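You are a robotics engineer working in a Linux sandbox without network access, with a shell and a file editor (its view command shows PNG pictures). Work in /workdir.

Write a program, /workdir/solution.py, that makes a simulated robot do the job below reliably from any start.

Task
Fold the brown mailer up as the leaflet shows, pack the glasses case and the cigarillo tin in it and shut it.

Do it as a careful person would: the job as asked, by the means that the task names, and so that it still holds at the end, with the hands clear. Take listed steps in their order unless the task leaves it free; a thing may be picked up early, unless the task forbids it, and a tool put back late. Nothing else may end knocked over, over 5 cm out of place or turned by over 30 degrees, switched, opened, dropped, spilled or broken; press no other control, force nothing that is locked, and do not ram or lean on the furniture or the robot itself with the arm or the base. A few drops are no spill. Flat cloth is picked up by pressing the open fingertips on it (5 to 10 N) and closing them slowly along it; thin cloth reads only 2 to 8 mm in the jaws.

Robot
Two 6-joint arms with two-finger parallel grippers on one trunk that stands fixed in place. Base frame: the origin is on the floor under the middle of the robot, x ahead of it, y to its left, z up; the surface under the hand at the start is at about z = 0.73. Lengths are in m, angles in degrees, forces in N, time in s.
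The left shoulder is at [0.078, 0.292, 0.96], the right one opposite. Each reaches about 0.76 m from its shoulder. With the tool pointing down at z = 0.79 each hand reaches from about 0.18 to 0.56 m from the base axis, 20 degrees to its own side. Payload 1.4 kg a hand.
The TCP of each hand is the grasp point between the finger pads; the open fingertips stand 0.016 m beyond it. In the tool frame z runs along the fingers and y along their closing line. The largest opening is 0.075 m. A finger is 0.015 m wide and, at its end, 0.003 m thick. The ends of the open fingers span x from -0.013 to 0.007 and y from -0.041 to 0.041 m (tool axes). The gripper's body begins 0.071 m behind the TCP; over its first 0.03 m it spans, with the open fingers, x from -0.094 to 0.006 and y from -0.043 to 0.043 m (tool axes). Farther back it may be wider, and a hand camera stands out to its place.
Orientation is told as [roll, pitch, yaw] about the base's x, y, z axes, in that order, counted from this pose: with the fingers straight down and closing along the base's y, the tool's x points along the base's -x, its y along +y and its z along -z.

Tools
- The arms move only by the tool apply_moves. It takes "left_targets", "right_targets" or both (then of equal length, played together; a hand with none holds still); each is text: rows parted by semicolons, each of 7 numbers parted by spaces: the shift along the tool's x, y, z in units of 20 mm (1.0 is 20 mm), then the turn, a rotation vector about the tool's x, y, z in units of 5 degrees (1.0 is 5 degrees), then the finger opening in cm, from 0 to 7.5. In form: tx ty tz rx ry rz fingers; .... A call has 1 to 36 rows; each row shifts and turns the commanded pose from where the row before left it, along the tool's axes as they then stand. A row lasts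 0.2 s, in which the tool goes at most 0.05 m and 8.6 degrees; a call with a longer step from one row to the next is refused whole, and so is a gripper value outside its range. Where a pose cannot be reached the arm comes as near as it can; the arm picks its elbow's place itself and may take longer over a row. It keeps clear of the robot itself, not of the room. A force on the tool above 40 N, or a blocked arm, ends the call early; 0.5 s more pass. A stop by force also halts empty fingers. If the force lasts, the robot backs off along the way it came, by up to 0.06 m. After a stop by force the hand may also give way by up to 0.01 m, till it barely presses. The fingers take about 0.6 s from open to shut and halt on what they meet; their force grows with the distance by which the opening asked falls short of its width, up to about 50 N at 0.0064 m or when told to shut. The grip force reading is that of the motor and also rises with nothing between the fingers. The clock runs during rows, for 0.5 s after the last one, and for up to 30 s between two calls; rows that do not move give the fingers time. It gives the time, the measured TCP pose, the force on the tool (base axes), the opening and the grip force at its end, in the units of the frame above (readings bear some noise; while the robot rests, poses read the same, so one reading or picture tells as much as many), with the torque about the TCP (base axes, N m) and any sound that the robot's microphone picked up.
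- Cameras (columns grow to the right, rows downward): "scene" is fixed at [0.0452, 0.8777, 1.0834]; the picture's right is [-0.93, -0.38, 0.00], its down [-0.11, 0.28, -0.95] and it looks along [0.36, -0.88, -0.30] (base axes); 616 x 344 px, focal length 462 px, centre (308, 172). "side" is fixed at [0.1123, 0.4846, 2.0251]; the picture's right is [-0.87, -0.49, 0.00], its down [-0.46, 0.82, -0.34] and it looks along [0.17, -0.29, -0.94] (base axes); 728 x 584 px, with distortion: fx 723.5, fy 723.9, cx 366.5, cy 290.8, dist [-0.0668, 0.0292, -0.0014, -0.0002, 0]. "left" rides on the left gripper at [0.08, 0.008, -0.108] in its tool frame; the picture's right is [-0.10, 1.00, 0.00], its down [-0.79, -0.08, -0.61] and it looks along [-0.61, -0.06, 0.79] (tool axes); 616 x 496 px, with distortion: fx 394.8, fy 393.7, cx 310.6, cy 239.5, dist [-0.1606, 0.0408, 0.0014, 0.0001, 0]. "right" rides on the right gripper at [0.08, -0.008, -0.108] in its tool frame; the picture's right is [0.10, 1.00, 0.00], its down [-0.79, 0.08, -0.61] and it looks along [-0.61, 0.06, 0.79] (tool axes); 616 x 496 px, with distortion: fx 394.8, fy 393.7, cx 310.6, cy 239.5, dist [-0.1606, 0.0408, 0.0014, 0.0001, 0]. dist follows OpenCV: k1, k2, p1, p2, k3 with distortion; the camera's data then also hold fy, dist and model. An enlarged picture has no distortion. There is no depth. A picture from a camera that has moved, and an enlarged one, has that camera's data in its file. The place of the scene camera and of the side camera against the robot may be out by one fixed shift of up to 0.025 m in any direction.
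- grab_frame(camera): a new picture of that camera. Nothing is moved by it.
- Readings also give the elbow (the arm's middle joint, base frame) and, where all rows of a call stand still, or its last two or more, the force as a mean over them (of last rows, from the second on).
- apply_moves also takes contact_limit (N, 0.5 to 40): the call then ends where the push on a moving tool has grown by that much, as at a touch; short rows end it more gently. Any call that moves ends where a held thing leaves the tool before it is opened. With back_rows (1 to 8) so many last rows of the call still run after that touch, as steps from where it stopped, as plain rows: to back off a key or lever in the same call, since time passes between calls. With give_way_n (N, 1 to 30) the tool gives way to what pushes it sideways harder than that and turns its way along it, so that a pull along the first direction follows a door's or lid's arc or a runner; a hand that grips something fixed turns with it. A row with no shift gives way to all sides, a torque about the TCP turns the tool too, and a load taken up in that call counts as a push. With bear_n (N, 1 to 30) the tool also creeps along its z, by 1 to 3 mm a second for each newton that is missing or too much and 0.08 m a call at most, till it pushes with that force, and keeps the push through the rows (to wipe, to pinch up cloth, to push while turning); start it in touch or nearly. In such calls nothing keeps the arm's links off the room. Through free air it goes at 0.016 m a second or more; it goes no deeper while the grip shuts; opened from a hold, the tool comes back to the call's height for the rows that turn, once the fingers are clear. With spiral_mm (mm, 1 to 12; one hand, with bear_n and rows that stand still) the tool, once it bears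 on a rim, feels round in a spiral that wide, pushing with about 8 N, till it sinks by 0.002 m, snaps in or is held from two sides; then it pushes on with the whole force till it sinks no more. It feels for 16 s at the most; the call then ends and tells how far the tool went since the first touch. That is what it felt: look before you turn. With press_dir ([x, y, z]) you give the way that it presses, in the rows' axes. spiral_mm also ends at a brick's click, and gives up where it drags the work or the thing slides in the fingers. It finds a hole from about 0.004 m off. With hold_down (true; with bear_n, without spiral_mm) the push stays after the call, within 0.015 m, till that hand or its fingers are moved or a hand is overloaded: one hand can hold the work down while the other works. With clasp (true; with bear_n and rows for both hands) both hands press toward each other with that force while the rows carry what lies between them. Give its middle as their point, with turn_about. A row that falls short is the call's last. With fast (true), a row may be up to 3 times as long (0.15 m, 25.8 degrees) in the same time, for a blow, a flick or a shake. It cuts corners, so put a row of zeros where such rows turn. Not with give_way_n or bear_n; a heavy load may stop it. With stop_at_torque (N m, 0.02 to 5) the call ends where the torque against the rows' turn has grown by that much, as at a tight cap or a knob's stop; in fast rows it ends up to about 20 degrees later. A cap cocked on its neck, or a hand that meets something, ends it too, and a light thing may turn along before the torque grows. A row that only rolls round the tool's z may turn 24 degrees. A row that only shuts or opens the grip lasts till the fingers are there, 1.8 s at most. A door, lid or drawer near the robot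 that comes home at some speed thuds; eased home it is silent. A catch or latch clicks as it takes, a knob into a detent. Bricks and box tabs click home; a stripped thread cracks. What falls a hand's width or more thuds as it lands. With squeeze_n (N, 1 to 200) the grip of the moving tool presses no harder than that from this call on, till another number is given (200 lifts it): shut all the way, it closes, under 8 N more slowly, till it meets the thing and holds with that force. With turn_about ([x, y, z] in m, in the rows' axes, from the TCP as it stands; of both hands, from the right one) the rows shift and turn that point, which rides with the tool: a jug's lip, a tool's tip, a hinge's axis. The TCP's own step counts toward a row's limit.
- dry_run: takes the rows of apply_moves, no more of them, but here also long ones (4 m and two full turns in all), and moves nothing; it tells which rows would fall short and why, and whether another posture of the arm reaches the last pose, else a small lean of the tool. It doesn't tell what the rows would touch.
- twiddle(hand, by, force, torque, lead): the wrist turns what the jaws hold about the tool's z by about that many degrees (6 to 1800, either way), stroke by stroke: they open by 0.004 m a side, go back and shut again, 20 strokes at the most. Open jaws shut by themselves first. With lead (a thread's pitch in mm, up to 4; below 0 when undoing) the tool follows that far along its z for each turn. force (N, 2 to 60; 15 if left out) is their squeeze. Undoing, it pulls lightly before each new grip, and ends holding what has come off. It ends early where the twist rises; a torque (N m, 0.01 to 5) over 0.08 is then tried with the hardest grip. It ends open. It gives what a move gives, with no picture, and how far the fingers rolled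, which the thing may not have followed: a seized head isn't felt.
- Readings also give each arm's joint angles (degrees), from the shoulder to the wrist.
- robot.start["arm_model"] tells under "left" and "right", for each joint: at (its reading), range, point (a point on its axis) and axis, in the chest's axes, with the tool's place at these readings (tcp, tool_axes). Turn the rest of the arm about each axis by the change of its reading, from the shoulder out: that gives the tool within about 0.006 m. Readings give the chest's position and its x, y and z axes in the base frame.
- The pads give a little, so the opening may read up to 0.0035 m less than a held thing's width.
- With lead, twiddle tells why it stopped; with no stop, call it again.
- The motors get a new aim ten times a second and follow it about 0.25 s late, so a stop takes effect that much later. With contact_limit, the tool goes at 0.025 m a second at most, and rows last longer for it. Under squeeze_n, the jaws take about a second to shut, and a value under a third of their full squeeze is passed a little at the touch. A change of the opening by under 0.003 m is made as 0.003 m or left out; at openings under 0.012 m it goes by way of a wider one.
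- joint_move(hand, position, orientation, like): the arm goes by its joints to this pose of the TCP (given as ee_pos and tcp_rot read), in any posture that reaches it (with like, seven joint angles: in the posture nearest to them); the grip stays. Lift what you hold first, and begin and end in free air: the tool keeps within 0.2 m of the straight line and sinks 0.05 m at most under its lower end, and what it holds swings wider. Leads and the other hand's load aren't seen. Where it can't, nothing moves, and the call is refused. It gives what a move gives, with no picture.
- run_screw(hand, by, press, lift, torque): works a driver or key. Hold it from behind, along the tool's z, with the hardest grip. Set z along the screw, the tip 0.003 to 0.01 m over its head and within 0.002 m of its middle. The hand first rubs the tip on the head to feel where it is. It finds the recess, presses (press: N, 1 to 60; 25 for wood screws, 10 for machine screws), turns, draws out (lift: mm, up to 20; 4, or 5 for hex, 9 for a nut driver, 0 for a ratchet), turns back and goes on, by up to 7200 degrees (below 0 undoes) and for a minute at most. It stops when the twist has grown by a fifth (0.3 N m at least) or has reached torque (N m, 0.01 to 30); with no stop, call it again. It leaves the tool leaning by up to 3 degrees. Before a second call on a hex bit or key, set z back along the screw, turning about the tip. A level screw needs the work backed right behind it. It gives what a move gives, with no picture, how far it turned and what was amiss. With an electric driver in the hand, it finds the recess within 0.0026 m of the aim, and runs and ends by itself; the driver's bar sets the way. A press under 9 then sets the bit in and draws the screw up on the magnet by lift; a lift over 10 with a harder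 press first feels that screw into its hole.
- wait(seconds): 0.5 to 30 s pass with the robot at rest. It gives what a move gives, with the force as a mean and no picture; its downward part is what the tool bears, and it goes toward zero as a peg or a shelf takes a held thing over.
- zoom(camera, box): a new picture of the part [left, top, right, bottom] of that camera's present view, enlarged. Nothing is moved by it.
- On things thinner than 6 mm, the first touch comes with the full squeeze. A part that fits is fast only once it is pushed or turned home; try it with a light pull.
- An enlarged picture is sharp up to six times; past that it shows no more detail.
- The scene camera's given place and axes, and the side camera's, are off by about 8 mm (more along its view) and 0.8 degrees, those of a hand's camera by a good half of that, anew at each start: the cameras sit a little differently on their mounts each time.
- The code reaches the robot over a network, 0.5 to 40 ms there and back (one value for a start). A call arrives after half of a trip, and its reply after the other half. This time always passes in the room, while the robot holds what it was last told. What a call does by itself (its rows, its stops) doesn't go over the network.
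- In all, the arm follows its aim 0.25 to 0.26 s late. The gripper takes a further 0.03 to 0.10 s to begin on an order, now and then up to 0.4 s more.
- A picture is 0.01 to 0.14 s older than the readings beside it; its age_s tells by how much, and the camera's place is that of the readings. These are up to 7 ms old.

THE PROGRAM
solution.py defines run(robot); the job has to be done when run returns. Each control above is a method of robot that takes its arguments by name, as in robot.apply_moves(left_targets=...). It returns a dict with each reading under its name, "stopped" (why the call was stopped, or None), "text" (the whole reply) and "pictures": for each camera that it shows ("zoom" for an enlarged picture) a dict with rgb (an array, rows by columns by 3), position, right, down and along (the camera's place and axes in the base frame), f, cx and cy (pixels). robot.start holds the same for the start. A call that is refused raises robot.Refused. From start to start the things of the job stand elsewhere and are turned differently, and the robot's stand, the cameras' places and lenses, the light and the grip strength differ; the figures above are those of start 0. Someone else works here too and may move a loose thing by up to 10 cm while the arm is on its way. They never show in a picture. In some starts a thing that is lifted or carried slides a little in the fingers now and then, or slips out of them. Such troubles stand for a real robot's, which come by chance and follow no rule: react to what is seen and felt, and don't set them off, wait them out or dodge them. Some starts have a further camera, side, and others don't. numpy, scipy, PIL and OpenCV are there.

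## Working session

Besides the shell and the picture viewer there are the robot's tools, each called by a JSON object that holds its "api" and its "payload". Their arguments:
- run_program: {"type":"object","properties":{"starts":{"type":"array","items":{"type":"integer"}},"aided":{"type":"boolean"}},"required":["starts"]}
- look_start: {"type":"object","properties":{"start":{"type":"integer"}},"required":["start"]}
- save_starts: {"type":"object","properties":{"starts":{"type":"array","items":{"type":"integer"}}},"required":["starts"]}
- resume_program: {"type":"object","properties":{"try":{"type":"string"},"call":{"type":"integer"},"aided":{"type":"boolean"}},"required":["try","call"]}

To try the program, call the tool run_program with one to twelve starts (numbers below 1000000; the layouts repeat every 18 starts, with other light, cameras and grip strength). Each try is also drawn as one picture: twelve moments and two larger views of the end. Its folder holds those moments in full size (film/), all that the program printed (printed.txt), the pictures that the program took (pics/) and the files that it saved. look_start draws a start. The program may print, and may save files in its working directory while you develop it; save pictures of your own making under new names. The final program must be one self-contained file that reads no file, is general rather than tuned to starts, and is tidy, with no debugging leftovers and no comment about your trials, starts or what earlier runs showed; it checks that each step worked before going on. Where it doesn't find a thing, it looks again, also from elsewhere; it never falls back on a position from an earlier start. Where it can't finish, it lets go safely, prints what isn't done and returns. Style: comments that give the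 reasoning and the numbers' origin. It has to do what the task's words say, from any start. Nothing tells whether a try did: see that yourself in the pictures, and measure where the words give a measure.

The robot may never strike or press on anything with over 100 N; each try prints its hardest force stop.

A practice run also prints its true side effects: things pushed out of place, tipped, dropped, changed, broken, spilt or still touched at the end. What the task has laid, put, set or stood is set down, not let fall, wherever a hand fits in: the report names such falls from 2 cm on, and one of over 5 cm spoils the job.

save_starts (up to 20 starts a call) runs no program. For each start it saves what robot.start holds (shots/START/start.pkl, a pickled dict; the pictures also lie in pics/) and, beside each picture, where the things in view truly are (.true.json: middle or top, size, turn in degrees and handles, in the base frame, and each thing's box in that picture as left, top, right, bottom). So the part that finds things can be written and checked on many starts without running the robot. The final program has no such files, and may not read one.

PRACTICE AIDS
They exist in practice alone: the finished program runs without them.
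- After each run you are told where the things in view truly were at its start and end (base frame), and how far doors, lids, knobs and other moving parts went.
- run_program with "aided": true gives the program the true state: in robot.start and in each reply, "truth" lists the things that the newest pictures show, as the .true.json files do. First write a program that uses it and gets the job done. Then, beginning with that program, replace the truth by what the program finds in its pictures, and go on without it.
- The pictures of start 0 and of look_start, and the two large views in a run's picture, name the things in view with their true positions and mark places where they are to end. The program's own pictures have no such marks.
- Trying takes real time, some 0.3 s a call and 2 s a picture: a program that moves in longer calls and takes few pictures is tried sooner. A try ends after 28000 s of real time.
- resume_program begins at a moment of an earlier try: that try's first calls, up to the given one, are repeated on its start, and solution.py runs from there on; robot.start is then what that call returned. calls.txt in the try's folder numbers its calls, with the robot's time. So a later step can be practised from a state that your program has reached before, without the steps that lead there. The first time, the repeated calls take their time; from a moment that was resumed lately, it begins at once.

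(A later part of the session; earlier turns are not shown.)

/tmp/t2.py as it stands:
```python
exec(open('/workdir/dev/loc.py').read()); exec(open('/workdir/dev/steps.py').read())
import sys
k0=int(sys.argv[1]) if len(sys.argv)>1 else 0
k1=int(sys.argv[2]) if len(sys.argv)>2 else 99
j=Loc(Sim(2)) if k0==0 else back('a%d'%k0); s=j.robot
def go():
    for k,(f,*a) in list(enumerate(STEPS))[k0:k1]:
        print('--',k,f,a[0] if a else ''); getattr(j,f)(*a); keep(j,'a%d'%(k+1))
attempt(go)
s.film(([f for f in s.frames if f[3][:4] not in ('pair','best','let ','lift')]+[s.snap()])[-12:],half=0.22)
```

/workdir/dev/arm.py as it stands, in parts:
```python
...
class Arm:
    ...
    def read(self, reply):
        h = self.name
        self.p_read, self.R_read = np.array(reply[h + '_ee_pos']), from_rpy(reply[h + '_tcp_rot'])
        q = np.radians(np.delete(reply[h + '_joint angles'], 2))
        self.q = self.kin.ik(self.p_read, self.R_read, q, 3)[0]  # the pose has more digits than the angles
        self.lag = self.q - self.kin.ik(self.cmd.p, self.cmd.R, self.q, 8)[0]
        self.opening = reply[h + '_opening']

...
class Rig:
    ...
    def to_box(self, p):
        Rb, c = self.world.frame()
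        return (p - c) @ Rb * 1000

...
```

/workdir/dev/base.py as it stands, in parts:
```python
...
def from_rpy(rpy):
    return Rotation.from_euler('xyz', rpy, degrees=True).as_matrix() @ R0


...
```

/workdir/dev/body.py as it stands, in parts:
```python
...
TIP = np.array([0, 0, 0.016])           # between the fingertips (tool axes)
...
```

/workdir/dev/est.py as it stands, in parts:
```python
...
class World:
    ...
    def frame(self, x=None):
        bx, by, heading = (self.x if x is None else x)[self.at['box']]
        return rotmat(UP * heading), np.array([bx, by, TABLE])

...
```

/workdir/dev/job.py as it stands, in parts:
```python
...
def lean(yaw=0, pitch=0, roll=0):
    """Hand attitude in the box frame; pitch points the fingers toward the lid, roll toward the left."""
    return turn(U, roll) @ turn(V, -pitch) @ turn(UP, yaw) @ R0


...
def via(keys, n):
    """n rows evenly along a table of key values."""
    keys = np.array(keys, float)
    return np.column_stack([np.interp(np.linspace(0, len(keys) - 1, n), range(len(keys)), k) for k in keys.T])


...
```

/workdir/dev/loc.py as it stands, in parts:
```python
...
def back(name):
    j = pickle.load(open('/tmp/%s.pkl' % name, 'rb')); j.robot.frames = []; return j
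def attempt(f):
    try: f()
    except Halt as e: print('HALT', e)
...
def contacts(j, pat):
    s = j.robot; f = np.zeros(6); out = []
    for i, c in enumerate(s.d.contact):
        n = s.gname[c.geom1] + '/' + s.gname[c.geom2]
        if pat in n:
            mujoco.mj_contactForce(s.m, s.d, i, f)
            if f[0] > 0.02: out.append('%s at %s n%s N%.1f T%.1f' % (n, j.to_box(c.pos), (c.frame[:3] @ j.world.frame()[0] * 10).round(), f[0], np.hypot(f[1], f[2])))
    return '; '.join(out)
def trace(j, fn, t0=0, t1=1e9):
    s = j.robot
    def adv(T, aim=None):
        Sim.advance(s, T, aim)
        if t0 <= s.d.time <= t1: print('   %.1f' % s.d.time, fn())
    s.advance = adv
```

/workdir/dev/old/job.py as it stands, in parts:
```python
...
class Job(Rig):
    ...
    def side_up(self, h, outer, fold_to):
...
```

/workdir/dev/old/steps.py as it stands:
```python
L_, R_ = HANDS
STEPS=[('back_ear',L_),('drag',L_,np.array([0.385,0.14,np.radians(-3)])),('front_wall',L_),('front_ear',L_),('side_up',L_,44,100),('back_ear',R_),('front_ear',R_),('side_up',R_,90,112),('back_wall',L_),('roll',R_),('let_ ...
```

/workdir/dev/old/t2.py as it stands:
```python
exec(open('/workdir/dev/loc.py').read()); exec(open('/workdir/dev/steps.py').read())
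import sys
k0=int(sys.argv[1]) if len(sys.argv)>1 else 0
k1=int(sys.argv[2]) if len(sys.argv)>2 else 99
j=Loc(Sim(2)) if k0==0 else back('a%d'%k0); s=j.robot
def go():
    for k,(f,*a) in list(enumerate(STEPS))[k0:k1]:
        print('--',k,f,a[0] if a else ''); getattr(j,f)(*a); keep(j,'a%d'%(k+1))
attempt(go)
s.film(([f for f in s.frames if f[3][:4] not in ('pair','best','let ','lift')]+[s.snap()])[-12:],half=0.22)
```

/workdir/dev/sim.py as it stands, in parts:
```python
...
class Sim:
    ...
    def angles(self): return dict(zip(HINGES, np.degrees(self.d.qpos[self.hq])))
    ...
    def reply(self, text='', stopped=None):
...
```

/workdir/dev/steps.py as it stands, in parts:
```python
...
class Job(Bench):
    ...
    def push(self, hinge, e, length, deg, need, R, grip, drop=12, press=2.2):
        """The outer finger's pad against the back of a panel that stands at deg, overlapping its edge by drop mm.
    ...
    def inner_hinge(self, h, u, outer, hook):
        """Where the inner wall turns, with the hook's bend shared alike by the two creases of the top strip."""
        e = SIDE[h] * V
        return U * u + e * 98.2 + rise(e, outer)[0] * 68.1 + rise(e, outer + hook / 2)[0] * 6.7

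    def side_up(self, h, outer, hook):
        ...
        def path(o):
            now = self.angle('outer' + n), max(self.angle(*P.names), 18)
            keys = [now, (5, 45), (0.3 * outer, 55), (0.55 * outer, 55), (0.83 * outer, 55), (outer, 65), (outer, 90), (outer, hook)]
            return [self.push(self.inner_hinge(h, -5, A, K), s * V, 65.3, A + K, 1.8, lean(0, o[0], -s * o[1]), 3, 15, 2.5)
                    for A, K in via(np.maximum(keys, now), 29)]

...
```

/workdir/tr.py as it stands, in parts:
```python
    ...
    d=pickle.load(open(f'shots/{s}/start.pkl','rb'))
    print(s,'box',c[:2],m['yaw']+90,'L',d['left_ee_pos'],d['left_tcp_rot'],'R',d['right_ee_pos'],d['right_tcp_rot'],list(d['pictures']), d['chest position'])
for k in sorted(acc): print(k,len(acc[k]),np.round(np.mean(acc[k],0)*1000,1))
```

```bash
cd /workdir/dev && sed -n 290,540p steps.py; cat dbg.py loc.py t2.py all.sh
```

```text
        self.park('left')
        if name not in self.goods:
            raise Lost('the %s is not to be seen' % name)
        high = TABLE + 0.095 - level  # the walls are 68 mm high
        for _ in range(4):  # until it is seen, from just above, where the hand has gone for it
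            on_board = name in self.board and np.linalg.norm((self.goods[name] - self.board[name])[:2]) < 0.03
            floor = TABLE + BOARD * on_board
            o = self.best(h, [(end, slant) for slant in (20, 30, 10, 40) for end in (0, 1)], lambda o: [pick(o), put(o, width, high), put(o, width)])
            self.travel(h, slack(pick(o), 0.06))
            was, now = self.goods[name], find_goods(self.world, [self.view(h)], name, floor)
            if now is None:
                raise Lost('the %s is not where it was' % name)
            now[2] -= np.pi * np.round((now[2] - was[2]) / np.pi)
            self.goods[name] = now
            if (np.abs(now - was) < [0.015, 0.015, 0.2]).all():
                break
        w = pick(o)
        self.move({h: [slack(w, 0.025)]})
        self.settle(h)
        self.move({h: [w]}, 0.008)
        self.move({h: [w._replace(grip=0)]}, rest=4, squeeze_n=25)
        self.gripped(h, size[1])
        self.move({h: [slack(w, 0.035)._replace(grip=0)]}, carrying=True)
        load = np.array([[*(w.R.T @ (UP * 0.007 + unit(w.R[:, 0] * [1, 1, 0]) * d) + TIP), 0.025] for d in (-0.05, 0, 0.05)])
        self.travel(h, self.nudged(put(o, 0, high), [-35, -200, 0]), load)
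        self.look()
        self.gripped(h, size[1])
        self.move({h: [self.nudged(put(o, 0, high), -20 * U), put(o, 0, high)]}, carrying=True)
        self.settle(h, carrying=True)
        self.move({h: [put(o, 0, 0.012), put(o, 0, -0.002)]}, 0.012, rest=1, carrying=True)
        self.move({h: [put(o, width + 0.7)]}, rest=2)
        self.move({h: [put(o, width + 0.7, high), self.nudged(put(o, width + 0.7, high), [-20, -20, 10])]})
        if not self.inside(name, self.look(3)):
            raise Lost('the %s is not in the box' % name)
        self.packed.append(name)

    def inside(self, name, views):
        """Whether some view shows 15 square cm of that thing's colour through the box's mouth."""
        for view in views:
            Rc, eye, _ = self.world.camera(view, self.world.x)
            mouth = np.array([self.to_base([u, v, 68]) for u, v in ((-59, -92), (59, -92), (59, 92), (-59, 92))])
            C = (mouth - eye) @ Rc
            if C[:, 2].min() > 0.02:
                shown = cv2.fillConvexPoly(np.zeros_like(view.hidden), view.pix(C).astype(np.int32), 1) & coloured(view, name)
                if shown.sum() * (C[:, 2].mean() / view.f[0]) ** 2 > 0.0015 * 0.5:
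                    return True
        return False

    def flap(self, h):
        """Bends the flap to about 105 degrees only: its spring against the front wall is what keeps the lid shut."""
        s = SIDE[h]

        def at(o, deg, grip=0, pull=0, lid=0):
            D = turn(UP, s * o[0])
            return self.on_panel('flap', (241.5 + 22, s * 45), D @ -U, D @ V * s, grip, pull * U, TIP, lid=lid, flap=deg)

        def path(o):
            start = self.angle('flap')
            return [at(o, deg, 0, np.interp(deg - start, (0, 15), (0, 2.2))) for deg in np.linspace(start, o[1], 15)]

        def astride(grip, back=0):
            w = at(o, self.angle('flap'), grip, 0, self.angle('lid'))
            return w._replace(p=w.p - w.R[:, 2] * back)

        o = self.pair(h, [(slant, top) for top in (104, 94, 84) for slant in (90, 78, 66)], lambda o: few(path(o)),
                      [(-59, -s * 30), (-59, -s * 50)], enough=0.004, flap=105, lid=3)
        self.travel(h, astride(4, 0.06))
        self.look()
        self.move({h: [astride(4)]}, 0.02)
        self.settle(h)
        self.move({h: [astride(0)]}, rest=2, squeeze_n=50)
        self.gripped(h, 0.003)
        self.work(h, path(o), 0.02, rest=8)
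        self.work(h, [at(o, deg) for deg in np.linspace(o[1], 0.56 * o[1], 7)[1:]], 0.02)
        self.let_go(h, 3, 0.06)
        self.world.expect(3, lid=0)
        self.look(3, flap=0.55 * o[1])

    def wing(self, h):
        """One finger pushes the wing round, then the jaws pinch it against the lid, so that it stays past 90 degrees."""
        s, name = SIDE[h], 'wing' + LETTER[h]

        def at(o, deg, need=0, off=0, grip=7.5):
            """The front finger's innermost corner on the wing's outer face; the lid gives by 3 degrees a newton."""
            lid = self.angle('lid') + 3 * need * np.cos(np.radians(deg))
            R, t = [a[NAMES.index(name)] for a in fold({**self.world.angles(), name: deg, 'lid': lid})]
            hand = lean(s * o[0], 0, -s * o[1])
            tip = TIP + [-0.005 * s * np.sign(hand[1, 0]), -np.sign(hand[0, 1]) * grip / 200, 0]
            spot = [187, s * (87.5 + np.interp(deg, (140, 175), (44, 30))), -np.interp(deg, (0, 90), (6, 1.5)) - off]
            return self.way(R @ spot + t * 1000, hand, grip, R @ [0, s * 0.15 * (deg < 100), 1] * need, tip=tip)

        def plan(o):
            return [at(o, 0, 0, 14)] + [at(o, deg, 3.2) for deg in (0, 50, 90, 125)] + [at(o, 175, 0, 0, 0.6)]

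        o = self.pair(h, [(90, 45), (90, 38), (-90, 75), (-90, 68), (90, 32), (-90, 62)], plan,
                      [(-59, -s * 30), (-59, -s * 50), (-59, s * 25)], ('flap',), **{name: 160})
        self.travel(h, self.nudged(at(o, self.angle(name), 0, 14), s * 40 * V))
        self.look()
        start = self.angle(name)
        self.move({h: [at(o, start, 0, 14)]})
        ways = [at(o, deg, np.interp(deg - start, (0, 15), (1, 3.2))) for deg in np.linspace(start, 125, 20)]
        ways += [at(o, deg, need, 0, grip) for deg, need, grip in via([(130, 3.2, 7), (145, 3, 3.5), (160, 1, 1.8), (175, 0, 0.6)], 10)]
        self.work(h, ways, 0.01)
        self.move({h: [ways[-1]._replace(grip=0)]}, rest=10, squeeze_n=12)
        back = [at(o, deg, 0, 3, grip) for deg, grip in via([(160, 2.5), (135, 5), (110, 7), (85, 7.5)], 7)]
        self.work(h, back + [self.nudged(back[-1], s * 40 * V)], 0.025)
        self.world.expect(3, lid=self.angle('lid'))
        self.look(3, **{name: 98})

    def on_lid(self, h, roll, lid, flap, pitch, r, spare, load, back):
        """One fingertip on the flap, r from its crease, the other on the lid or spare short of it: the jaws hold the corner.

        They push mostly downward, by that share (load) of the lid's crease, since the box slides under a level push."""
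        Rs, ts = fold({**self.world.angles(), 'lid': lid, 'flap': flap})
        (A, a), (B, b) = [(Rs[NAMES.index(n)], ts[NAMES.index(n)] * 1000) for n in ('lid', 'flap')]
        hinge, front, across = A @ [127, 0, -1.5] + a, B @ [241.5 + r, 0, -1.5] + b, turn(V, -pitch) @ U
        span = min((hinge - front) @ A[:, 2] / (across @ A[:, 2]) + spare, 75)
        middle = front + across * span / 2
        lever = (front if spare else middle) - hinge
        down = (load * MOMENT * 175 + back * lever[2]) / -lever[0]
        return self.way(middle, turn(V, -pitch) @ lean(-SIDE[h] * 90, 0, -SIDE[h] * roll), span / 10, U * back - UP * down)

    def shut(self, h):
        """Curls the flap under while bringing the lid down, so that flap and wings enter the box, then presses the lid home."""
        s = SIDE[h]

        def path(o):
            lid, flap, pitch = self.angle('lid'), self.angle('flap'), o[1]
            keys = [(12, 88, pitch, 42, 16, 0.7, 1), (18, 100, pitch - 3, 41, 8, 0.8, 1.5), (27, 110, pitch - 6, 40, 2, 0.8, 1.5),
                    (38, 117, -4, 39, 0, 0.8, 1), (47, 118, 5, 38, 0, 0.8, 1), (55, 118, 13, 38, 0, 0.8, 1),
                    (63, 118, 20, 38, 0, 0.8, 1), (70, 118, 25, 38, 0, 0.8, 1)]
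            keys = [(lid, flap, pitch, 42, 26, 0, 0), (lid + 8, flap + 16, pitch, 42, 22, 0.4, 0)] + [k for k in keys if k[0] > lid + 8]
            return [self.on_lid(h, o[0], *k) for k in via(keys, 28)]

        def press(lid, pitch, r, grip, force):
            """The rear finger on the lid, r from its crease."""
            along, t = rise(U, 90 + lid)
            return self.way([59, 0, 69.5] + along * r - t * 1.5, turn(V, -pitch) @ lean(-s * 90, 0, -s * o[0]), grip, t * force, s)

        self.park(OTHER[h])
        if self.holding(h):
            self.lift_off(h)
        o = (0, 0)
        if self.angle('lid') < 65:
            o = self.best(h, [(roll, pitch) for pitch in (0, 8, 16) for roll in (0, 10, 20)], lambda o: [slack(path(o)[0], 0.015)] + few(path(o), 7))
            self.travel(h, slack(path(o)[0], 0.015))
            self.look()
            home = [press(*k) for k in via([(71, 20, 66, 6, 4), (72, 8, 66, 7.5, 5), (77, -2, 66, 7.5, 6), (84, -6, 66, 7.5, 7), (90, -8, 66, 7.5, 8)], 9)]
            self.move({h: path(o)}, 0.012, squeeze_n=8)
            self.move({h: home}, 0.01, rest=3)
            self.move({h: [slack(home[-1]), slack(home[-1], 0.05)]})
            self.world.expect(3, wingL=92, wingR=92)
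            self.look(5, 10, lid=88, flap=90)
            if self.angle('lid') < 65:
                raise Halt('the lid sprang open')
        w = press(91, 0, 98, 0, 9)
        self.travel(h, slack(w, 0.05))
        self.move({h: [slack(w), w]}, 0.012, rest=12)
        self.move({h: [slack(w), slack(w, 0.1)]})
        self.look(3, 5, lid=90)

    def steps(self):
        """What is to be done, how, how to tell that it is, and the creases that a failed attempt may have left anywhere."""
        L, R = HANDS

        def crease(what, act, least, *names, also=()):
            return what, act, lambda: self.angle(*names) >= least, names + also

        def to_place():
            if self.place is None:
                self.place = self.working_place()
            self.drag()

        return [
            ('find the mailer', self.calibrate, lambda: self.table is not None, ()),
            crease('fold the left back ear', lambda: self.back_ear(L), 65, 'bearL'),
            ('slide the blank within reach', to_place, lambda: self.place is not None and self.in_place(1.5), ()),
            crease('raise the front wall', lambda: self.front_wall(L), 84, 'front', also=('fearL', 'fearR')),
            crease('fold the left front ear', lambda: self.front_ear(L), 72, 'fearL', also=('front',)),
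            crease('crease the left side', lambda: self.side_up(L, 44, 100), 55, 'outerL', 'topL', 'innerL'),
            crease('fold the right back ear', lambda: self.back_ear(R), 65, 'bearR'),
            crease('fold the right front ear', lambda: self.front_ear(R), 72, 'fearR', also=('front',)),
            crease('crease the right side', lambda: self.side_up(R, 90, 112), 80, 'outerR', 'topR', 'innerR'),
            ('raise the back wall and roll the right side', self.first_side, lambda: R in self.rolled, ('back', 'outerR', 'topR')),
            ('roll the left side', lambda: self.roll(L), lambda: L in self.rolled, ('outerL', 'topL')),
            *[('pack the ' + n, lambda n=n: self.pack(n), lambda n=n: n in self.packed, ()) for n in GOODS],
            crease('fold the flap', lambda: self.flap(R), 42, 'flap', also=('lid',)),
            crease('fold the right wing', lambda: self.wing(R), 88, 'wingR', also=('lid',)),
            crease('fold the left wing', lambda: self.wing(L), 88, 'wingL', also=('lid',)),
            crease('shut the lid', lambda: self.shut(L), 87, 'lid', also=('flap',))]

    def hands_off(self):
        """Frees both hands and raises them; goods that are still in the jaws are set down first."""
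        for h, arm in self.arm.items():
            low = (arm.aim.p + arm.aim.R @ TIP)[2] - TABLE
            if arm.aim.grip == 0 and arm.opening > 0.03:
                self.move({h: [slack(arm.aim, 0.003 - low)]}, 0.01)
            if low < 0.2:
                self.let_go(h, max(arm.opening * 100 + 0.7, 3) if arm.opening < 0.065 else 7.5, 0.04)

    def recover(self, trouble, creases):
        self.hands_off()
        self.world.expect(25, **{n: self.angle(n) for n in creases})
        if not isinstance(trouble, Lost):
            return self.look(8)
        if self.table is not None:
            for h in HANDS:
                self.park(h)
            self.survey()

    def attempt(self, what, act, done, creases):
        """Up to four tries at one step, each from what is seen after the last."""
        trouble = None
        for _ in range(4):
            try:
                if trouble:
                    self.recover(trouble, creases)
                    trouble = None
                if not done():
                    if not self.in_place(3):
                        self.drag()
                    act()
                if done():
                    return
            except (Halt, self.robot.Refused) as error:
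                trouble = error
        raise Halt(trouble or 'it does not stay')


FINAL_PLACE = np.array([0.378, 0.17, 0])  # from here both arms reach round the standing lid, and clear the beam at the rolls


def run(robot):
    job = Job(robot)
    todo = job.steps()
    try:
        while todo:
            job.attempt(*todo[0])
            todo.pop(0)
    except Halt as why:
        print('Not done: %s (%s).' % (', '.join(step[0] for step in todo), why))
    try:
        job.hands_off()
        for h in HANDS:
            job.park(h)
    except (Halt, robot.Refused) as why:
        print('The hands could not be parked (%s).' % why)


import pickle, sys, time, traceback
np.set_printoptions(precision=1, suppress=True, linewidth=200)
SHORT = {'front wall': 'front', 'back wall': 'back', 'lid': 'lid'}
for _s, _n in LETTER.items():
    SHORT.update({_s + ' front ear': 'fear' + _n, _s + ' back ear': 'bear' + _n, _s + ' outer wall': 'outer' + _n, _s + ' wall top': 'top' + _n, _s + ' inner wall': 'inner' + _n, _s + ' lid wing': 'wing' + _n})
def truth(r):
    return {t['name'].replace('brown mailer', '').strip() or 'box': t for t in r.get('truth') or []}
def tangles(T):
    return {SHORT.get(n, 'flap' if 'flap' in n else n): t['now'] for n, t in T.items() if 'now' in t}
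class Counted:
    def __init__(self, robot, n=0): self._r, self.n, self.start, self.Refused, self.last, self.pics, self.T = robot, n, robot.start, robot.Refused, robot.start, {}, truth(robot.start)
    def __getattr__(self, k):
        def f(**kw):
            r = self.last = getattr(self._r, k)(**kw); self.n += 1
            if k == 'grab_frame' and kw['camera'] != 'scene' or k == 'apply_moves': self.T = {**self.T, **truth(r)}
            else: self.T = {**self.T, **truth(r)}
            if r.get('stopped'): log('   STOP', r['stopped'][:150])
            if 'click' in r['text'] or 'thud' in r['text']: log('   SOUND', re.findall(r'click|thud', r['text']))
            return r
        return f
def log(*a, show=False):
    s = ' '.join(map(str, a)); open('log.txt', 'a').write(s + '\n')
    if show: print(s)
FIX = True
class Job(Job):
    def __init__(self, robot):
        super().__init__(Counted(robot)); self.shown = {}; self.k = 0
    def changes(self):
        T = self.robot.T; new = {n: a for n, a in tangles(T).items() if abs(a - self.shown.get(n, 0)) > 0.9}; self.shown.update(new); b = T.get('box')
        s = ' '.join('%s=%.0f' % x for x in new.items())
        for n in ['box'] + list(GOODS):
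            if n in T:
                t = '%s %.0f %.0f%s %.0f t%.0f' % (n[-4:], *np.array(T[n]['centre'][:2]) * 1000, '' if n == 'box' else ' %.0f' % (T[n]['centre'][2] * 1000), T[n].get('yaw', 0) + 90, T[n].get('tilt', 0))
                if self.shown.get('_' + n) != t: s += ' ' + t; self.shown['_' + n] = t
        return s
    def where(self):
        f = sys._getframe(2)
        while f.f_code.co_name in ('work', 'push_over') and f.f_back: f = f.f_back
        return '%5.1f #%d %s:%d' % (self.robot.last['time_s'], self.robot.n, f.f_code.co_name, f.f_lineno)
    def move(self, ways, *a, **k):
        try: super().move(ways, *a, **k)
        finally:
            out = []
            for h in ways:
                arm = self.arm[h]; p, R = arm.true(); Rb = self.world.frame()[0]
                out.append('%s %s e%s g%.0f F%s' % (h[0], self.to_box(p + R @ TIP).round().astype(int), ((p + R @ TIP - arm.aim.p - arm.aim.R @ TIP) @ Rb * 1000).round().astype(int), arm.opening * 1000, (np.array(self.robot.last[h + '_ft_force']) @ Rb).round().astype(int)))
            log(self.where(), '|', self.changes(), '|', re.sub(r'\[ +', '[', re.sub(' +', ' ', ' '.join(out))))
    def masked(self, view):
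        view.n = self.robot.n
        return super().masked(view)
    def errors(self):
        T = self.robot.T; W = self.world
        if 'box' not in T: return None, {}
        box = np.r_[T['box']['centre'][:2], np.radians(T['box']['yaw'] + 90)]; A = W.angles()
        return box, {n: A[n] - a for n, a in tangles(T).items() if n in A}
    def record(self, kind, pre, views, args, where):
        W = self.world; box, E = self.errors()
        slim = [{k: cv2.imencode('.png', a)[1] if k == 'hidden' else a for k, a in vars(v).items() if k not in ('rgb', 'warm', 'light')} for v in views]
        pickle.dump(dict(kind=kind, where=where, pre=pre, post=(W.x.copy(), W.P.copy()), views=slim, args=args, box=box, folds=tangles(self.robot.T)), open('looks.pkl', 'ab'))
        if box is None: return log(where, kind, 'm%.2f' % W.match(views), W.pose * [1000, 1000, 57.3], ' '.join('%s=%.0f' % x for x in W.angles().items() if abs(x[1]) > 2))
        d = (W.pose - box) * [1000, 1000, 57.3]; bad = {}
        for n in 'LR':
            if 'top' + n in E and 'inner' + n in E: E['top' + n] += E.pop('inner' + n)
        bad = [n for n, e in E.items() if abs(e) > 9]
        log(where, kind.upper(), 'm%.2f' % W.match(views), 'box', d, ' '.join('%s%+.0f' % x for x in E.items() if abs(x[1]) > 2.5), 'FIXED' * bool(FIX and bad))
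        if FIX:
            for n in bad:
                for m in [n] + ['inner' + n[-1]] * (n[:3] == 'top'): W.reset(W.hinge(m), np.radians(tangles(self.robot.T)[m]), 0.03)
    def close_up(self):
        v = super().close_up(); self.seen.append(v); return v
    seen = []
    def view(self, name):
        v = super().view(name); self.seen.append(v); return v
    def look(self, slid=1.5, sd=8, **folds):
        W = self.world; pre = W.x.copy(), W.P.copy(), list(W.doubted); self.seen = []; t = time.process_time()
        try: return super().look(slid, sd, **folds)
        finally: self.record('look', pre, self.seen, (slid, sd, folds), self.where() + ' %.1fs' % (time.process_time() - t)); self.seen = []
    def calibrate(self):
        W = self.world; pre = W.x.copy(), W.P.copy(), list(W.doubted); self.seen = []
        pickle.dump({h: vars(k) for h, k in W.kin.items()}, open('kin.pkl', 'wb'))
        try: super().calibrate()
        finally: self.record('calib', pre, self.seen, (), self.where()); self.seen = []
        log('arms', *[np.degrees(W.x[W.at[h]][:6]) for h in HANDS], *[W.x[W.at[h + ' cam'][:3]] * 1000 for h in HANDS], {n: p * [1000, 1000, 57.3] for n, p in self.goods.items()})
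    def hold(self, h, w):
        log('   hold', h, self.to_box(w.p + w.R @ TIP).round(), Rotation.from_matrix(self.world.frame()[0].T @ w.R @ R0.T).as_euler('xyz', degrees=True).round()); super().hold(h, w)
    def pair(self, *a, **k):
        o = super().pair(*a, **k); log('   option', o); return o
    def best(self, *a, **k):
        o = super().best(*a, **k); log('   best', o); return o
    def recover(self, trouble, creases):
        log('%5.1f #%d TROUBLE' % (self.robot.last['time_s'], self.robot.n), str(trouble)[:90], show=True); super().recover(trouble, creases)
    def attempt(self, what, *a):
        log('--', self.k, what, '#%d' % self.robot.n)
        try: super().attempt(what, *a)
        except Halt: raise
        except Exception:
            log(traceback.format_exc()[-600:], show=True); raise Halt('error')
        self.k += 1; r, self.robot, self.seen = self.robot, None, []
        pickle.dump(dict(n=r.n, T=r.T, world={k: v for k, v in vars(self.world).items() if k != 'kin'}, kin={h: vars(k) for h, k in self.world.kin.items()}, scene=vars(self.scene),
                         arm={h: {k: tuple(v) if k in ('aim', 'cmd') else v for k, v in vars(a).items() if k not in ('world', 'kin')} for h, a in self.arm.items()},
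                         extra={k: v for k, v in vars(self).items() if k not in ('robot', 'world', 'arm', 'scene')}), open('s%d.pkl' % self.k, 'wb'))
        self.robot = r
def load(robot, path):
    d = pickle.load(open(path, 'rb'))
    def make(cls, v): o = object.__new__(cls); vars(o).update(v); return o
    j = make(Job, d['extra']); j.robot = Counted(robot, d['n']); j.robot.T = d['T']; j.scene = make(View, d['scene'])
    j.world = make(World, d['world']); j.world.kin = {h: make(Kin, d['kin'][h]) for h in HANDS}; j.arm = {}
    for h in HANDS:
        a = j.arm[h] = make(Arm, d['arm'][h]); a.aim, a.cmd, a.world, a.kin = Way(*a.aim), Way(*a.cmd), j.world, j.world.kin[h]
    pickle.dump(d['kin'], open('kin.pkl', 'wb'))
    return j
RESUME, LAST = None, 99
def run(robot):
    job = load(robot, RESUME) if RESUME else Job(robot)
    todo = job.steps()[job.k:LAST]
    try:
        while todo:
            job.attempt(*todo[0]); todo.pop(0)
    except Halt as why:
        log('Not done: %s (%s).' % (todo[0][0], why), show=True)
    try:
        job.hands_off()
        for h in HANDS: job.park(h)
    except (Halt, robot.Refused) as why:
        log('The hands could not be parked (%s).' % why, show=True)
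    log('END %.0f s' % job.robot.last['time_s'], show=True)
import sys, time, copy, pickle, traceback
sys.path.insert(0, '/workdir/dev')
from sim import Sim
for f in 'base body vis est arm job steps'.split(): exec(compile(open('/workdir/dev/%s.py' % f).read(), f, 'exec'))
np.set_printoptions(precision=1, suppress=True, linewidth=220)
GIVE = np.zeros(6); FLEX = 0
def find_goods(world, views, name, floor):
    p, yaw, tilt = views[0].pose(name.split()[-1]); return np.array([p[0], p[1], np.radians(yaw)])
class Loc(Job):
    loud = False
    def __init__(self, sim, err=0):
        Job.__init__(self, sim); self.err = err
        for h in HANDS:
            self.world.x[self.world.at[h]] = 0; self.arm[h].sync(sim.start)
            sim.off[h] = err * np.radians([0.12, 0.12, 0.15, 0.25, 0.25, 0.6]) * sim.rng.normal(size=6)
        self.look()
    def view(self, h): return self.robot
    def inside(self, name, views): return np.abs(self.to_box(self.robot.pose(name.split()[-1])[0])).max() < 45
    def survey(self):
        self.look(); self.goods = {n: find_goods(0, [self.robot], n, 0) for n in GOODS}
    def calibrate(self):
        self.survey(); self.board = dict(self.goods); self.table = np.ones(CELLS.shape[:2], np.float32)
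        if getattr(self, 'foot', None): self.table = np.maximum(self.foot - CELLS[..., 0], 0).astype(np.float32)
        for h in HANDS: self.park(h)
    def look(self, *a, **k):
        s, W = self.robot, self.world
        p, yaw, tilt = s.pose(); n = s.rng.normal
        W.x[W.at['box']] = [p[0] + n() * self.err * 0.0006, p[1] + n() * self.err * 0.0006, np.radians(yaw + n() * self.err * 0.4)]
        W.x[W.at['fold']] = np.radians([a + (abs(a) > 3) * n() * self.err * 2 for a in s.angles().values()])
    def move(self, *a, **k):
        f = sys._getframe(1)
        while f.f_code.co_name in ('work', 'push_over') and f.f_back: f = f.f_back
        try: Job.move(self, *a, **k)
        finally:
            if f.f_code.co_name not in ('travel', 'lift_off', 'hold'): self.note('%s:%d' % (f.f_code.co_name, f.f_lineno), self.loud)
    def note(self, tag, show=True):
        s = self.robot; p, yaw, tilt = s.pose(); s.frames.append(s.snap(tag[:30]))
        for k in [k for k in s.touch if k[0] == 'board' and k[1] in ('case', 'tin')]: del s.touch[k]
        t = s.touched()
        if show: print('%5.1f %s | %s | box %.0f %.0f %.1f t%.0f | %s' % (s.d.time, tag, self.changes(), p[0] * 1000, p[1] * 1000, yaw, tilt, t if self.loud else ''))
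    def recover(self, trouble, creases):
        print('   TROUBLE', trouble); Job.recover(self, trouble, creases)
def _ch(self):
    old = getattr(self, 'shown', {}); new = {n: a for n, a in self.robot.angles().items() if abs(a - old.get(n, 0)) > 1.5}; self.shown = {**old, **new}
    return ' '.join('%s=%.0f' % x for x in new.items())
Loc.changes = _ch
def keep(j, name): pickle.dump(j, open('/tmp/%s.pkl' % name, 'wb'))
def back(name):
    j = pickle.load(open('/tmp/%s.pkl' % name, 'rb')); j.robot.frames = []; return j
def attempt(f):
    try: f()
    except Halt as e: print('HALT', e)
def why(j, h, ways, other=None):
    kin = j.arm[h].kin; q = kin.guess(ways[0].p)
    for w in ways:
        q, err = kin.ik(w.p, w.R, q); b = balls(kin, q, w.grip)
        print('  ', h, j.to_box(w.p), 'err %.3f' % err, np.degrees(q).round(), 'beam %.3f' % off_box(b[:, :3], b[:, 3], *BEAM), 'card %.3f' % j.world.off_card(b), '' if other is None else 'other %.3f' % apart(b, other))
import mujoco
def contacts(j, pat):
    s = j.robot; f = np.zeros(6); out = []
    for i, c in enumerate(s.d.contact):
        n = s.gname[c.geom1] + '/' + s.gname[c.geom2]
        if pat in n:
            mujoco.mj_contactForce(s.m, s.d, i, f)
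            if f[0] > 0.02: out.append('%s at %s n%s N%.1f T%.1f' % (n, j.to_box(c.pos), (c.frame[:3] @ j.world.frame()[0] * 10).round(), f[0], np.hypot(f[1], f[2])))
    return '; '.join(out)
def trace(j, fn, t0=0, t1=1e9):
    s = j.robot
    def adv(T, aim=None):
        Sim.advance(s, T, aim)
        if t0 <= s.d.time <= t1: print('   %.1f' % s.d.time, fn())
    s.advance = adv
exec(open('/workdir/dev/loc.py').read())
import os
k0=int(sys.argv[1]); k1=int(sys.argv[2]); tag=os.environ.get('TAG','a')
j=Loc(Sim(int(os.environ.get('START',2)),seed=int(os.environ.get('SEED',0)),err=float(os.environ.get('ERR',0))),float(os.environ.get('ERR',0))) if k0==0 else back('%s%d'%(tag,k0)); s=j.robot
j.loud=len(sys.argv)>3; j.foot=float(os.environ.get('FOOT',0))
def go():
    for k,st in list(enumerate(j.steps()))[k0:k1]:
        t=time.time(); j.attempt(*st); j.note('%d %s (%.0fs)'%(k,st[0],time.time()-t)); keep(j,'%s%d'%(tag,k+1))
attempt(go)
s.film((s.frames+[s.snap()])[-12:],half=0.22)
#!/bin/bash
# all.sh [extra python line] : debug build ; all.sh final : final build
cd /workdir/dev
if [ "$1" = final ]; then ./mk.sh base.py body.py vis.py est.py arm.py job.py steps.py; else echo "$1" > /tmp/extra.py; ./mk.sh base.py body.py vis.py est.py arm.py job.py steps.py dbg.py /tmp/extra.py; fi
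```

```bash
cd /workdir/dev && sed -n 1,200p sim.py | cut -c1-220 | grep -n "rest\|def " | head -50
```

```text
4:def to_rpy(R): return Rotation.from_matrix(R @ R0.T).as_euler('xyz', degrees=True)
11:def boxv(x, y, z): return np.array([(a, b, c) for a in x for b in y for c in z], float)
12:def cyl(c, ax, r, a, b, n=10):
15:def finger():
22:    def __init__(self, start=8, box=None, k=0.00126/0.262, seed=0, mu=0.5, muf=0.7, err=0.0, neg=60, lock=True):
34:        def G(name, v, col, extra):
37:        def panel(n):
105:    def __getstate__(self): return vars(self)
106:    def advance(self, T, aim=None):
114:            th = np.degrees(d.qpos[self.hq]); rest = np.degrees(m.qpos_spring[self.hq])
116:            fwd = np.maximum(15, 7 + 0.44 * self.peak); e = th - rest
117:            rev = np.minimum(fwd, 27.5); new = np.clip(rest, th - fwd, th + rev); e = th - new
132:    def snap(self, tag=''): return (self.d.time, self.d.xpos.copy(), self.d.xmat.copy(), tag)
133:    def angles(self): return dict(zip(HINGES, np.degrees(self.d.qpos[self.hq])))
134:    def pose(self, name='base'):
137:    def touched(self):
140:    def reply(self, text='', stopped=None):
152:    def apply_moves(self, left_targets=None, right_targets=None, squeeze_n=None, **kw):
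166:    def wait(self, seconds):
168:    def draw(self, fr, eye, at, half, size=300):
189:    def film(self, frames, views=((-1, 0.7, 0.7),), at=(0, 0, 0.06), half=0.2, cols=6, size=260, path='/workdir/pics/a.png'):
```

```bash
cd /workdir/dev && time python3 t2.py 8 9 v 2>&1 | cut -c1-230 | head -24
```

```text
222.5 raise_edge:29 |  | box 393 172 -5.9 t0 | base/Lfp0:27.2
223.2 raise_edge:32 |  | box 393 172 -5.9 t0 | base/Lfp0:27.3
225.0 raise_edge:34 |  | box 393 172 -5.8 t0 | base/Lfp0:27.3 Rfm0/table:11.5
225.9 raise_edge:35 |  | box 393 172 -5.8 t0 | Rfm0/table:9.9 base/Lfp0:27.5 innerR/Rfm0:5.7
229.4 raise_edge:36 | outerR=2 topR=32 innerR=24 | box 393 172 -5.8 t0 | Rfm0/table:2.1 base/Lfp0:27.6 innerR/Rfm0:5.5
231.5 raise_edge:37 | outerR=-0 topR=11 innerR=7 | box 392 172 -5.7 t0 | base/Lfp0:27.5 innerR/Rfm0:3.5
232.4 side_up:166 |  | box 392 172 -5.7 t0 | base/Lfp0:26.3
233.3 side_up:166 | topR=9 innerR=5 | box 392 172 -5.6 t0 | base/Lfp0:26.3 innerR/Rfp0:0.4
245.1 side_up:166 | topR=12 innerR=7 | box 392 172 -5.3 t0 | base/Lfp0:27.6 innerR/Rfp0:0.2 innerR/Rfm0:4.9
248.8 side_up:167 |  | box 391 172 -5.2 t0 | base/Lfp0:27.1
251.8 side_up:166 | topR=10 | box 391 171 -5.0 t0 | base/Lfp0:27.5 innerR/Rfp0:0.4
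263.6 side_up:166 | topR=13 | box 390 171 -4.6 t0 | base/Lfp0:27.5 innerR/Rfp0:0.3 innerR/Rfm0:5.0
267.3 side_up:167 |  | box 389 171 -4.5 t0 | base/Lfp0:27.4
270.3 side_up:166 | topR=11 | box 389 171 -4.4 t0 | base/Lfp0:27.3 innerR/Rfp0:0.2
282.1 side_up:166 | topR=13 | box 388 171 -4.0 t0 | base/Lfp0:27.3 innerR/Rfp0:0.1 innerR/Rfm0:4.9 fearR/outerR:0.1
285.8 side_up:167 |  | box 388 171 -3.9 t0 | base/Lfp0:27.1
288.8 side_up:166 | topR=12 | box 388 171 -3.8 t0 | base/Lfp0:27.1 innerR/Rfp0:0.3
300.6 side_up:166 | topR=14 | box 387 171 -3.5 t0 | base/Lfp0:26.9 innerR/Rfp0:0.2 innerR/Rfm0:4.1
304.3 side_up:167 |  | box 387 171 -3.4 t0 | base/Lfp0:26.8
HALT it does not stay
real	0m18.232s
user	0m18.043s
sys	0m0.170s
```

```bash
cd /workdir/dev && cat > /tmp/t8.py <<'E'
exec(open('/workdir/dev/loc.py').read())
j=back('a8'); s=j.robot
trace(j, lambda: ('%.0f %.0f %.0f | '%tuple(s.angles()[k] for k in ('outerR','topR','innerR')))+contacts(j,'innerR'), 233, 239)
attempt(lambda: j.side_up('right',90,112))
E
python3 /tmp/t8.py | awk 'NR%3==0' | cut -c1-200 | head -22; grep -n "def side_up" -A28 old/job.py | cut -c1-200
```

```text
   233.7 -0 11 8 | innerR/right_fm0 at [ -11.  -234.1   22.2] n[  0. -10.  -3.] N5.1 T3.3
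   234.3 0 19 14 | innerR/right_fm0 at [ -10.4 -227.2   37.7] n[  0. -10.  -3.] N2.6 T1.8
   234.9 1 24 18 | innerR/right_fm0 at [  -8.5 -219.8   49.5] n[  0. -10.  -3.] N1.8 T1.2; innerR/right_fm0 at [  15.5 -219.7   49.5] n[  0. -10.  -3.] N1.2 T0.9
   235.5 6 27 20 | innerR/right_fm0 at [  -8.5 -211.3   62.6] n[  0. -10.  -3.] N1.6 T1.1; innerR/right_fm0 at [  15.6 -211.2   62.6] n[  0. -10.  -3.] N1.0 T0.7
   236.1 11 31 23 | innerR/right_fm0 at [  -7.9 -198.2   76.4] n[  0. -10.  -3.] N2.3 T1.6
   236.7 -0 13 7 | 
   237.3 0 12 7 | 
   237.9 0 12 7 | 
   238.5 0 12 7 | 
158:    def side_up(self, h, outer, fold_to):
159-        s = SIDE[h]
160-        def path(o, hook):
161-            keys = [(0, hook), (5, 45), (0.3 * outer, 55), (0.55 * outer, 55), (0.83 * outer, 55), (outer, 65), (outer, 90), (outer, fold_to)]
162-            return [self.push(self.inner_hinge(h, o[0], A, K), s * V, 65.3, A + K, 1.8, lean(0, o[1], -s * o[2]), 3, drop=15) for A, K in via(keys, 29)]
163-        def plan(o):
164-            near, bite, lift, _ = self.edge_lift(self.side_panel(h, o[0]), lean(0, o[1], -s * 7))
165-            return [near[1], bite[2], lift[-1]] + few(path(o, 20))
166-        o = self.pair(h, [(-5, p, t) for p in (0, 12, 24, 36) for t in (15, 30)], plan, [(10, -s * 30), (10, -s * 55), (-12, -s * 20), (-12, -s * 45)])
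167-        P = self.side_panel(h, o[0])
168-        self.raise_edge(h, lambda: P, lean(0, o[1], -s * 7))
169-        ways = path(o, self.angle(*P.names))
170-        first = slack(ways[0])._replace(p=ways[0].p + self.world.frame()[0] @ P.e * 0.01)
171-        self.move({h: [slack(first, 0.02), first]}, step=0.015)
172-        self.work(h, ways, 0.01, rest=8); self.note('over')
173-        self.work(h, [slack(w, 0.003) for w in ways[:12:-3]] + [slack(ways[13], 0.05)], 0.015)
174-        self.look(h); self.note('rest')
175-    def on_panel(self, name, uv, along, edge, grip, force=(0, 0, 0), tip=None, **folds):
176-        """The jaws astride a panel, folded as given: fingertips at uv of the blank, fingers along one way of it, their straight edge facing another."""
177-        Rs, ts = fold({**self.world.angles(), **folds})
178-        R, t = Rs[NAMES.index(name)], ts[NAMES.index(name)]
179-        z = unit(along); x = unit(edge - z * (z @ edge))
180-        return self.way(R @ [*uv, 0] + t * 1000, R @ np.column_stack([x, np.cross(z, x), z]), grip, force, tip=tip)
181-    def front_ear(self, h):
182-        s, name = SIDE[h], 'fear' + CREASE[h]
183-        def at(o, deg, grip=0, wall=85):
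184-            return self.on_panel(name, (-98, s * 130), turn(UP, s * o[0]) @ U, -s * V, grip, **{'front': wall, name: deg})
185-        def astride(o, deg, wall=85, spare=0, push=0):
186-            """The hand is turned to o[1] already; its nearer pad lies against the end of the ear, which stands at deg."""
```

```bash
cd /workdir/dev && grep -n "def push" -A9 old/job.py | cut -c1-220; python3 - <<'E'
import re
s=open('steps.py').read()
s=s.replace("""            keys = [now, (5, 45), (0.3 * outer, 55), (0.55 * outer, 55), (0.83 * outer, 55), (outer, 65), (outer, 90), (outer, hook)]
            return [self.push(self.inner_hinge(h, -5, A, K), s * V, 65.3, A + K, 1.8, lean(0, o[0], -s * o[1]), 3, 15, 2.5)
                    for A, K in via(np.maximum(keys, now), 29)]""","""            keys = [now, (5, 42), (0.3 * outer, 52), (0.55 * outer, 55), (0.83 * outer, 55), (outer, 65), (outer, 90), (outer, hook)]
            return [self.push(self.inner_hinge(h, -5, A, K), s * V, 65.3, A + K, 1.8, lean(0, o[0], -s * o[1]),
                              np.interp(A + K, (20, 60), (4.5, 3)), 15, 1.3) for A, K in via(np.maximum(keys, now), 29)]""")
open('steps.py','w').write(s)
E
sed -i 's/233, 239/233, 246/' /tmp/t8.py; python3 /tmp/t8.py | awk 'NR%5==0' | cut -c1-120 | head -26
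```

```text
95:    def push(self, c, e, L, deg, need, R, grip, drop=12):
96-        """The pad of the outer finger against the underside of a panel of length L that stands at deg."""
97-        r, t = rise(e, deg)
98-        down = R[:, 2] - np.cross(e, UP) * (R[:, 2] @ np.cross(e, UP))
99-        down = unit(down)
100-        tip = r * L + down * min(drop, L * r[2] - 4) if down @ t < 0 else r * (L - drop)
101-        return self.way(c + UP * 1.5 + tip - t * 1.5, R, grip, need * (t - r * np.interp(deg, (20, 45, 90), (1.5, 1, 0))), np.sign(R[:, 1] @ e))
102-    def overfold(self, P, R, grip, start, top):
103-        need = MOMENT * P.width / (P.length - 8)
104-        more = 2.6 if P.names == ['front'] else 1
   234.1 1 21 15 | innerR/right_fm0 at [ -10.  -224.6   42.2] n[  0. -10.  -3.] N3.2 T2.0
   235.1 9 31 22 | innerR/right_fm0 at [   8.  -201.9   72.4] n[  0. -10.  -3.] N2.5 T1.8
   236.1 -0 11 7 | 
   237.1 -0 11 7 | 
   238.1 0 11 7 | 
   239.1 -0 11 7 | 
   240.1 -0 11 7 | 
   241.4 0 11 7 | 
   242.4 -0 11 7 | 
   243.4 -0 11 7 | 
   244.7 0 11 7 | 
   245.7 -0 11 7 | 
```

```bash
cd /workdir/dev && cat > /tmp/t8.py <<'E'
exec(open('/workdir/dev/loc.py').read())
j=back('a8'); s=j.robot
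def tipz():
    a=j.arm['right']; r=s.reply(); R=from_rpy(r['right_tcp_rot']); p=np.array(r['right_ee_pos']); y=R[:,1]*np.sign(R[:,1]@(-j.world.frame()[0][:,1]))
    return '%s %s'%(j.to_box(p+R@TIP+y*r['right_opening']/2), np.round(r['right_tcp_rot']))
trace(j, lambda: ('%.0f %.0f %.0f | '%tuple(s.angles()[k] for k in ('outerR','topR','innerR')))+tipz()+contacts(j,'innerR').replace('innerR/right_',''), 233.6, 236.2)
attempt(lambda: j.side_up('right',90,112))
E
python3 /tmp/t8.py | awk 'NR%2==0' | cut -c1-190 | head -26
```

```text
   233.9 0 18 13 | [  -4.7 -224.8   25.4] [15.  0. -6.]fm0 at [ -10.5 -228.1   36.5] n[  0. -10.  -3.] N1.5 T1.1
   234.3 1 24 17 | [  -3.8 -219.1   42. ] [14. -0. -6.]fm0 at [  -9.4 -220.9   46.6] n[  0. -10.  -3.] N3.7 T2.6
   234.7 4 27 20 | [  -3.5 -210.9   55.5] [14. -0. -6.]fm0 at [  -9.2 -212.4   59.8] n[  0. -10.  -2.] N3.0 T2.1
   235.1 9 31 22 | [  -3.3 -200.6   67.6] [15. -0. -6.]fm0 at [   8.  -201.9   72.4] n[  0. -10.  -3.] N2.5 T1.8
   235.5 0 14 8 | [  -1.9 -183.5   81.4] [16. -1. -6.]
   235.9 -0 11 7 | [  -0.8 -167.7   85.9] [16. -1. -6.]
```

```bash
cd /workdir/dev && sed -i "s/contacts(j,'innerR').replace('innerR\/right_','')/contacts(j,'outerR')+' fear %.0f front %.0f'%(s.angles()['fearR'],s.angles()['front'])/" /tmp/t8.py; python3 /tmp/t8.py | awk 'NR%3==0' | cut -c1-230 | head -26
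```

```text
   234.1 1 21 15 | [  -4.3 -221.8   34.1] [15. -0. -6.]table/outerR at [-59.  -99.3  -0. ] n[ 0.  0. 10.] N3.8 T1.9 fear 83 front 91
   234.7 4 27 20 | [  -3.5 -210.9   55.5] [14. -0. -6.] fear 83 front 91
   235.3 11 31 22 | [  -2.8 -195.1   73.6] [15. -0. -6.] fear 83 front 91
   235.9 -0 11 7 | [  -0.8 -167.7   85.9] [16. -1. -6.]table/outerR at [-59.1 -98.9  -0. ] n[ 0.  0. 10.] N3.6 T1.1 fear 83 front 91
```

```bash
cd /workdir/dev && sed -n 22,60p sim.py | cut -c1-260; sed -n 106,131p sim.py | cut -c1-220
```

```text
    def __init__(self, start=8, box=None, k=0.00126/0.262, seed=0, mu=0.5, muf=0.7, err=0.0, neg=60, lock=True):
        st = self.st = pickle.load(open('/workdir/shots/%d/start.pkl' % start, 'rb'))
        T = {}
        for f in glob.glob('/workdir/shots/%d/pics/*.true.json' % start):
            T.update({t['name']: t for t in json.load(open(f))['things']})
        self.rng = rng = np.random.default_rng(seed)
        if 'grey parts board' not in T:
            G_ = [T[n] for n in ('glasses case', 'cigarillo tin') if n in T]
            T['grey parts board'] = dict(centre=[*np.mean([g['centre'][:2] for g in G_], 0), 0.734], size=[0.16, 0.17, 0.008], yaw=G_[0]['yaw'])
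        b = T['brown mailer']; box = box or (*b['centre'][:2], b['yaw'] + 90)
        self.kin = {h: Kin(st['arm_model'][h], np.array(st['chest position'])) for h in HANDS}
        self.shape, meshes = {}, []
        def G(name, v, col, extra):
            meshes.append('<mesh name="%s" vertex="%s"/>' % (name, S(v))); self.shape[name] = (np.array(v), col)
            return '<geom name="%s" type="mesh" mesh="%s" %s/>' % (name, name, extra)
        def panel(n):
            P = PANELS[n]._asdict(); poly = P['outline'].copy()
            if P['parent']:
                d = np.abs(np.cross(P['axis'], np.c_[poly, 0 * poly[:, 0]] - P['at'])[:, 2])
                out = np.cross(P['axis'], UP)[:2] * -1
                poly[d < 1e-4] += out * 0.001
            if n.startswith('inner'): poly[:, 1] = np.clip(poly[:, 1], -0.2372, 0.2372)
            if n == 'base': poly = poly * [0.98, 0.99]
            v = np.array([(*p, z) for p in poly for z in (-HALF, HALF)])
            col = (110, 160, 205) if not n[:4] in ('fear', 'bear', 'wing') else (90, 190, 190)
            s = G(n, v, col, 'density="170" contype="1" conaffinity="7" friction="%g"' % mu)
            if P['parent']:
                kk = k * LENGTH[n.rstrip('LR')] * rng.uniform(1 - 4 * err * 0.05, 1 + 4 * err * 0.05)
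                s = '<joint name="%s" pos="%s" axis="%s" stiffness="%g" damping="%g" armature="2e-5" range="%g 172"/>' % (n, S(P['at']), S(P['axis']), kk, kk * 0.04, -neg) + s
            return s + ''.join('<body name="%s">%s</body>' % (c, panel(c)) for c in NAMES if PANELS[c].parent == n)
        w = '<geom name="table" type="plane" size="2 2 .1" pos="0 0 .73" friction="%g" contype="0" conaffinity="7"/>' % mu
        w += '<body name="base" pos="%g %g .7315" euler="0 0 %g"><freejoint name="box"/>%s</body>' % (*box, panel('base'))
        for n, col, m in (('grey parts board', (90, 90, 90), 0), ('glasses case', (160, 80, 30), 0.08), ('cigarillo tin', (40, 40, 190), 0.05)):
            t = T[n]; v = boxv(*[(-s / 2, s / 2) for s in t['size']]); key = n.split()[-1]
            w += '<body name="%s" pos="%s" euler="0 0 %g">%s%s</body>' % (key, S(np.array(t['centre']) + [0, 0, 0.0005 * (m > 0)]), t['yaw'], '<freejoint/>' * (m > 0), G(key, v, col, 'mass="%g" friction=".5" contype="1" conaffinity="7"' % (m or 1)))
        w += G('beam', boxv((-0.1, 0.145), (-0.45, 0.45), (0.80, 0.89)), (70, 70, 70), 'contype="0" conaffinity="7"')
        act = eq = ''
        for i, h in enumerate(HANDS):
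            K = self.kin[h]; ex = 'mass="0.02" contype="%d" conaffinity="%d" friction="%%g"' % (2 << i, 1 + (4 >> i))
    def advance(self, T, aim=None):
        m, d = self.m, self.d; n = max(1, int(round(T / 0.02))); c0 = d.ctrl.copy()
        for k in range(n):
            for i, h in enumerate(HANDS):
                if aim and h in aim: d.ctrl[7 * i:7 * i + 6] = c0[7 * i:7 * i + 6] + (aim[h] - self.kin[h].at + self.off[h] - c0[7 * i:7 * i + 6]) * (k + 1) / n
                now = d.qpos[self.fq[h][0]]; g = self.grip[h] / 2 - 0.0005 * (self.grip[h] == 0); c = d.ctrl[7 * i + 6]
                d.ctrl[7 * i + 6] = max(np.clip(g, c - 0.0013, c + 0.0013), now - 2 * self.squeeze[h] / 30000 - (0.0003 if d.qvel[m.joint(h + 'fp').dofadr[0]] < -0.003 else 0))
            mujoco.mj_step(m, d, 10)
            th = np.degrees(d.qpos[self.hq]); rest = np.degrees(m.qpos_spring[self.hq])
            self.peak = np.maximum(self.peak, np.abs(th))
            fwd = np.maximum(15, 7 + 0.44 * self.peak); e = th - rest
            rev = np.minimum(fwd, 27.5); new = np.clip(rest, th - fwd, th + rev); e = th - new
            new += (np.maximum(e - 0.87 * fwd, 0) + np.minimum(e + 0.6 * rev, 0)) * 0.02 / 1.7
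            m.qpos_spring[self.hq] = np.radians(new); m.jnt_stiffness[self.hj] = self.k0 * 15 / fwd
            A = dict(zip(HINGES, th))
            for sd in 'LR':
                if self.lock and not d.eq_active[m.equality('lock' + sd).id] and abs(A['outer' + sd] - 90) < 6 and A['outer' + sd] + A['top' + sd] + A['inner' + sd] > 266:
                    d.eq_active[[m.equality('lock' + sd).id, m.equality('lockb' + sd).id]] = 1; self.sound.append('click')
            if k % 5 == 0:
                f = np.zeros(6); tot = {}
                for ci in np.nonzero((m.geom_contype[d.contact.geom1] > 1) | (m.geom_contype[d.contact.geom2] > 1) | (m.geom_bodyid[d.contact.geom1] > 1))[0]:
                    c = d.contact[ci]; mujoco.mj_contactForce(m, d, ci, f)
                    key = tuple(sorted((self.gname[c.geom1], self.gname[c.geom2]))); tot[key] = tot.get(key, 0) + f[0]
                for key, v in tot.items():
                    if v > 0.05: self.touch[key] = max(self.touch.get(key, 0), v)
            if self.every and int(round(d.time / 0.02)) % int(self.every / 0.02) == 0: self.frames.append(self.snap())
```

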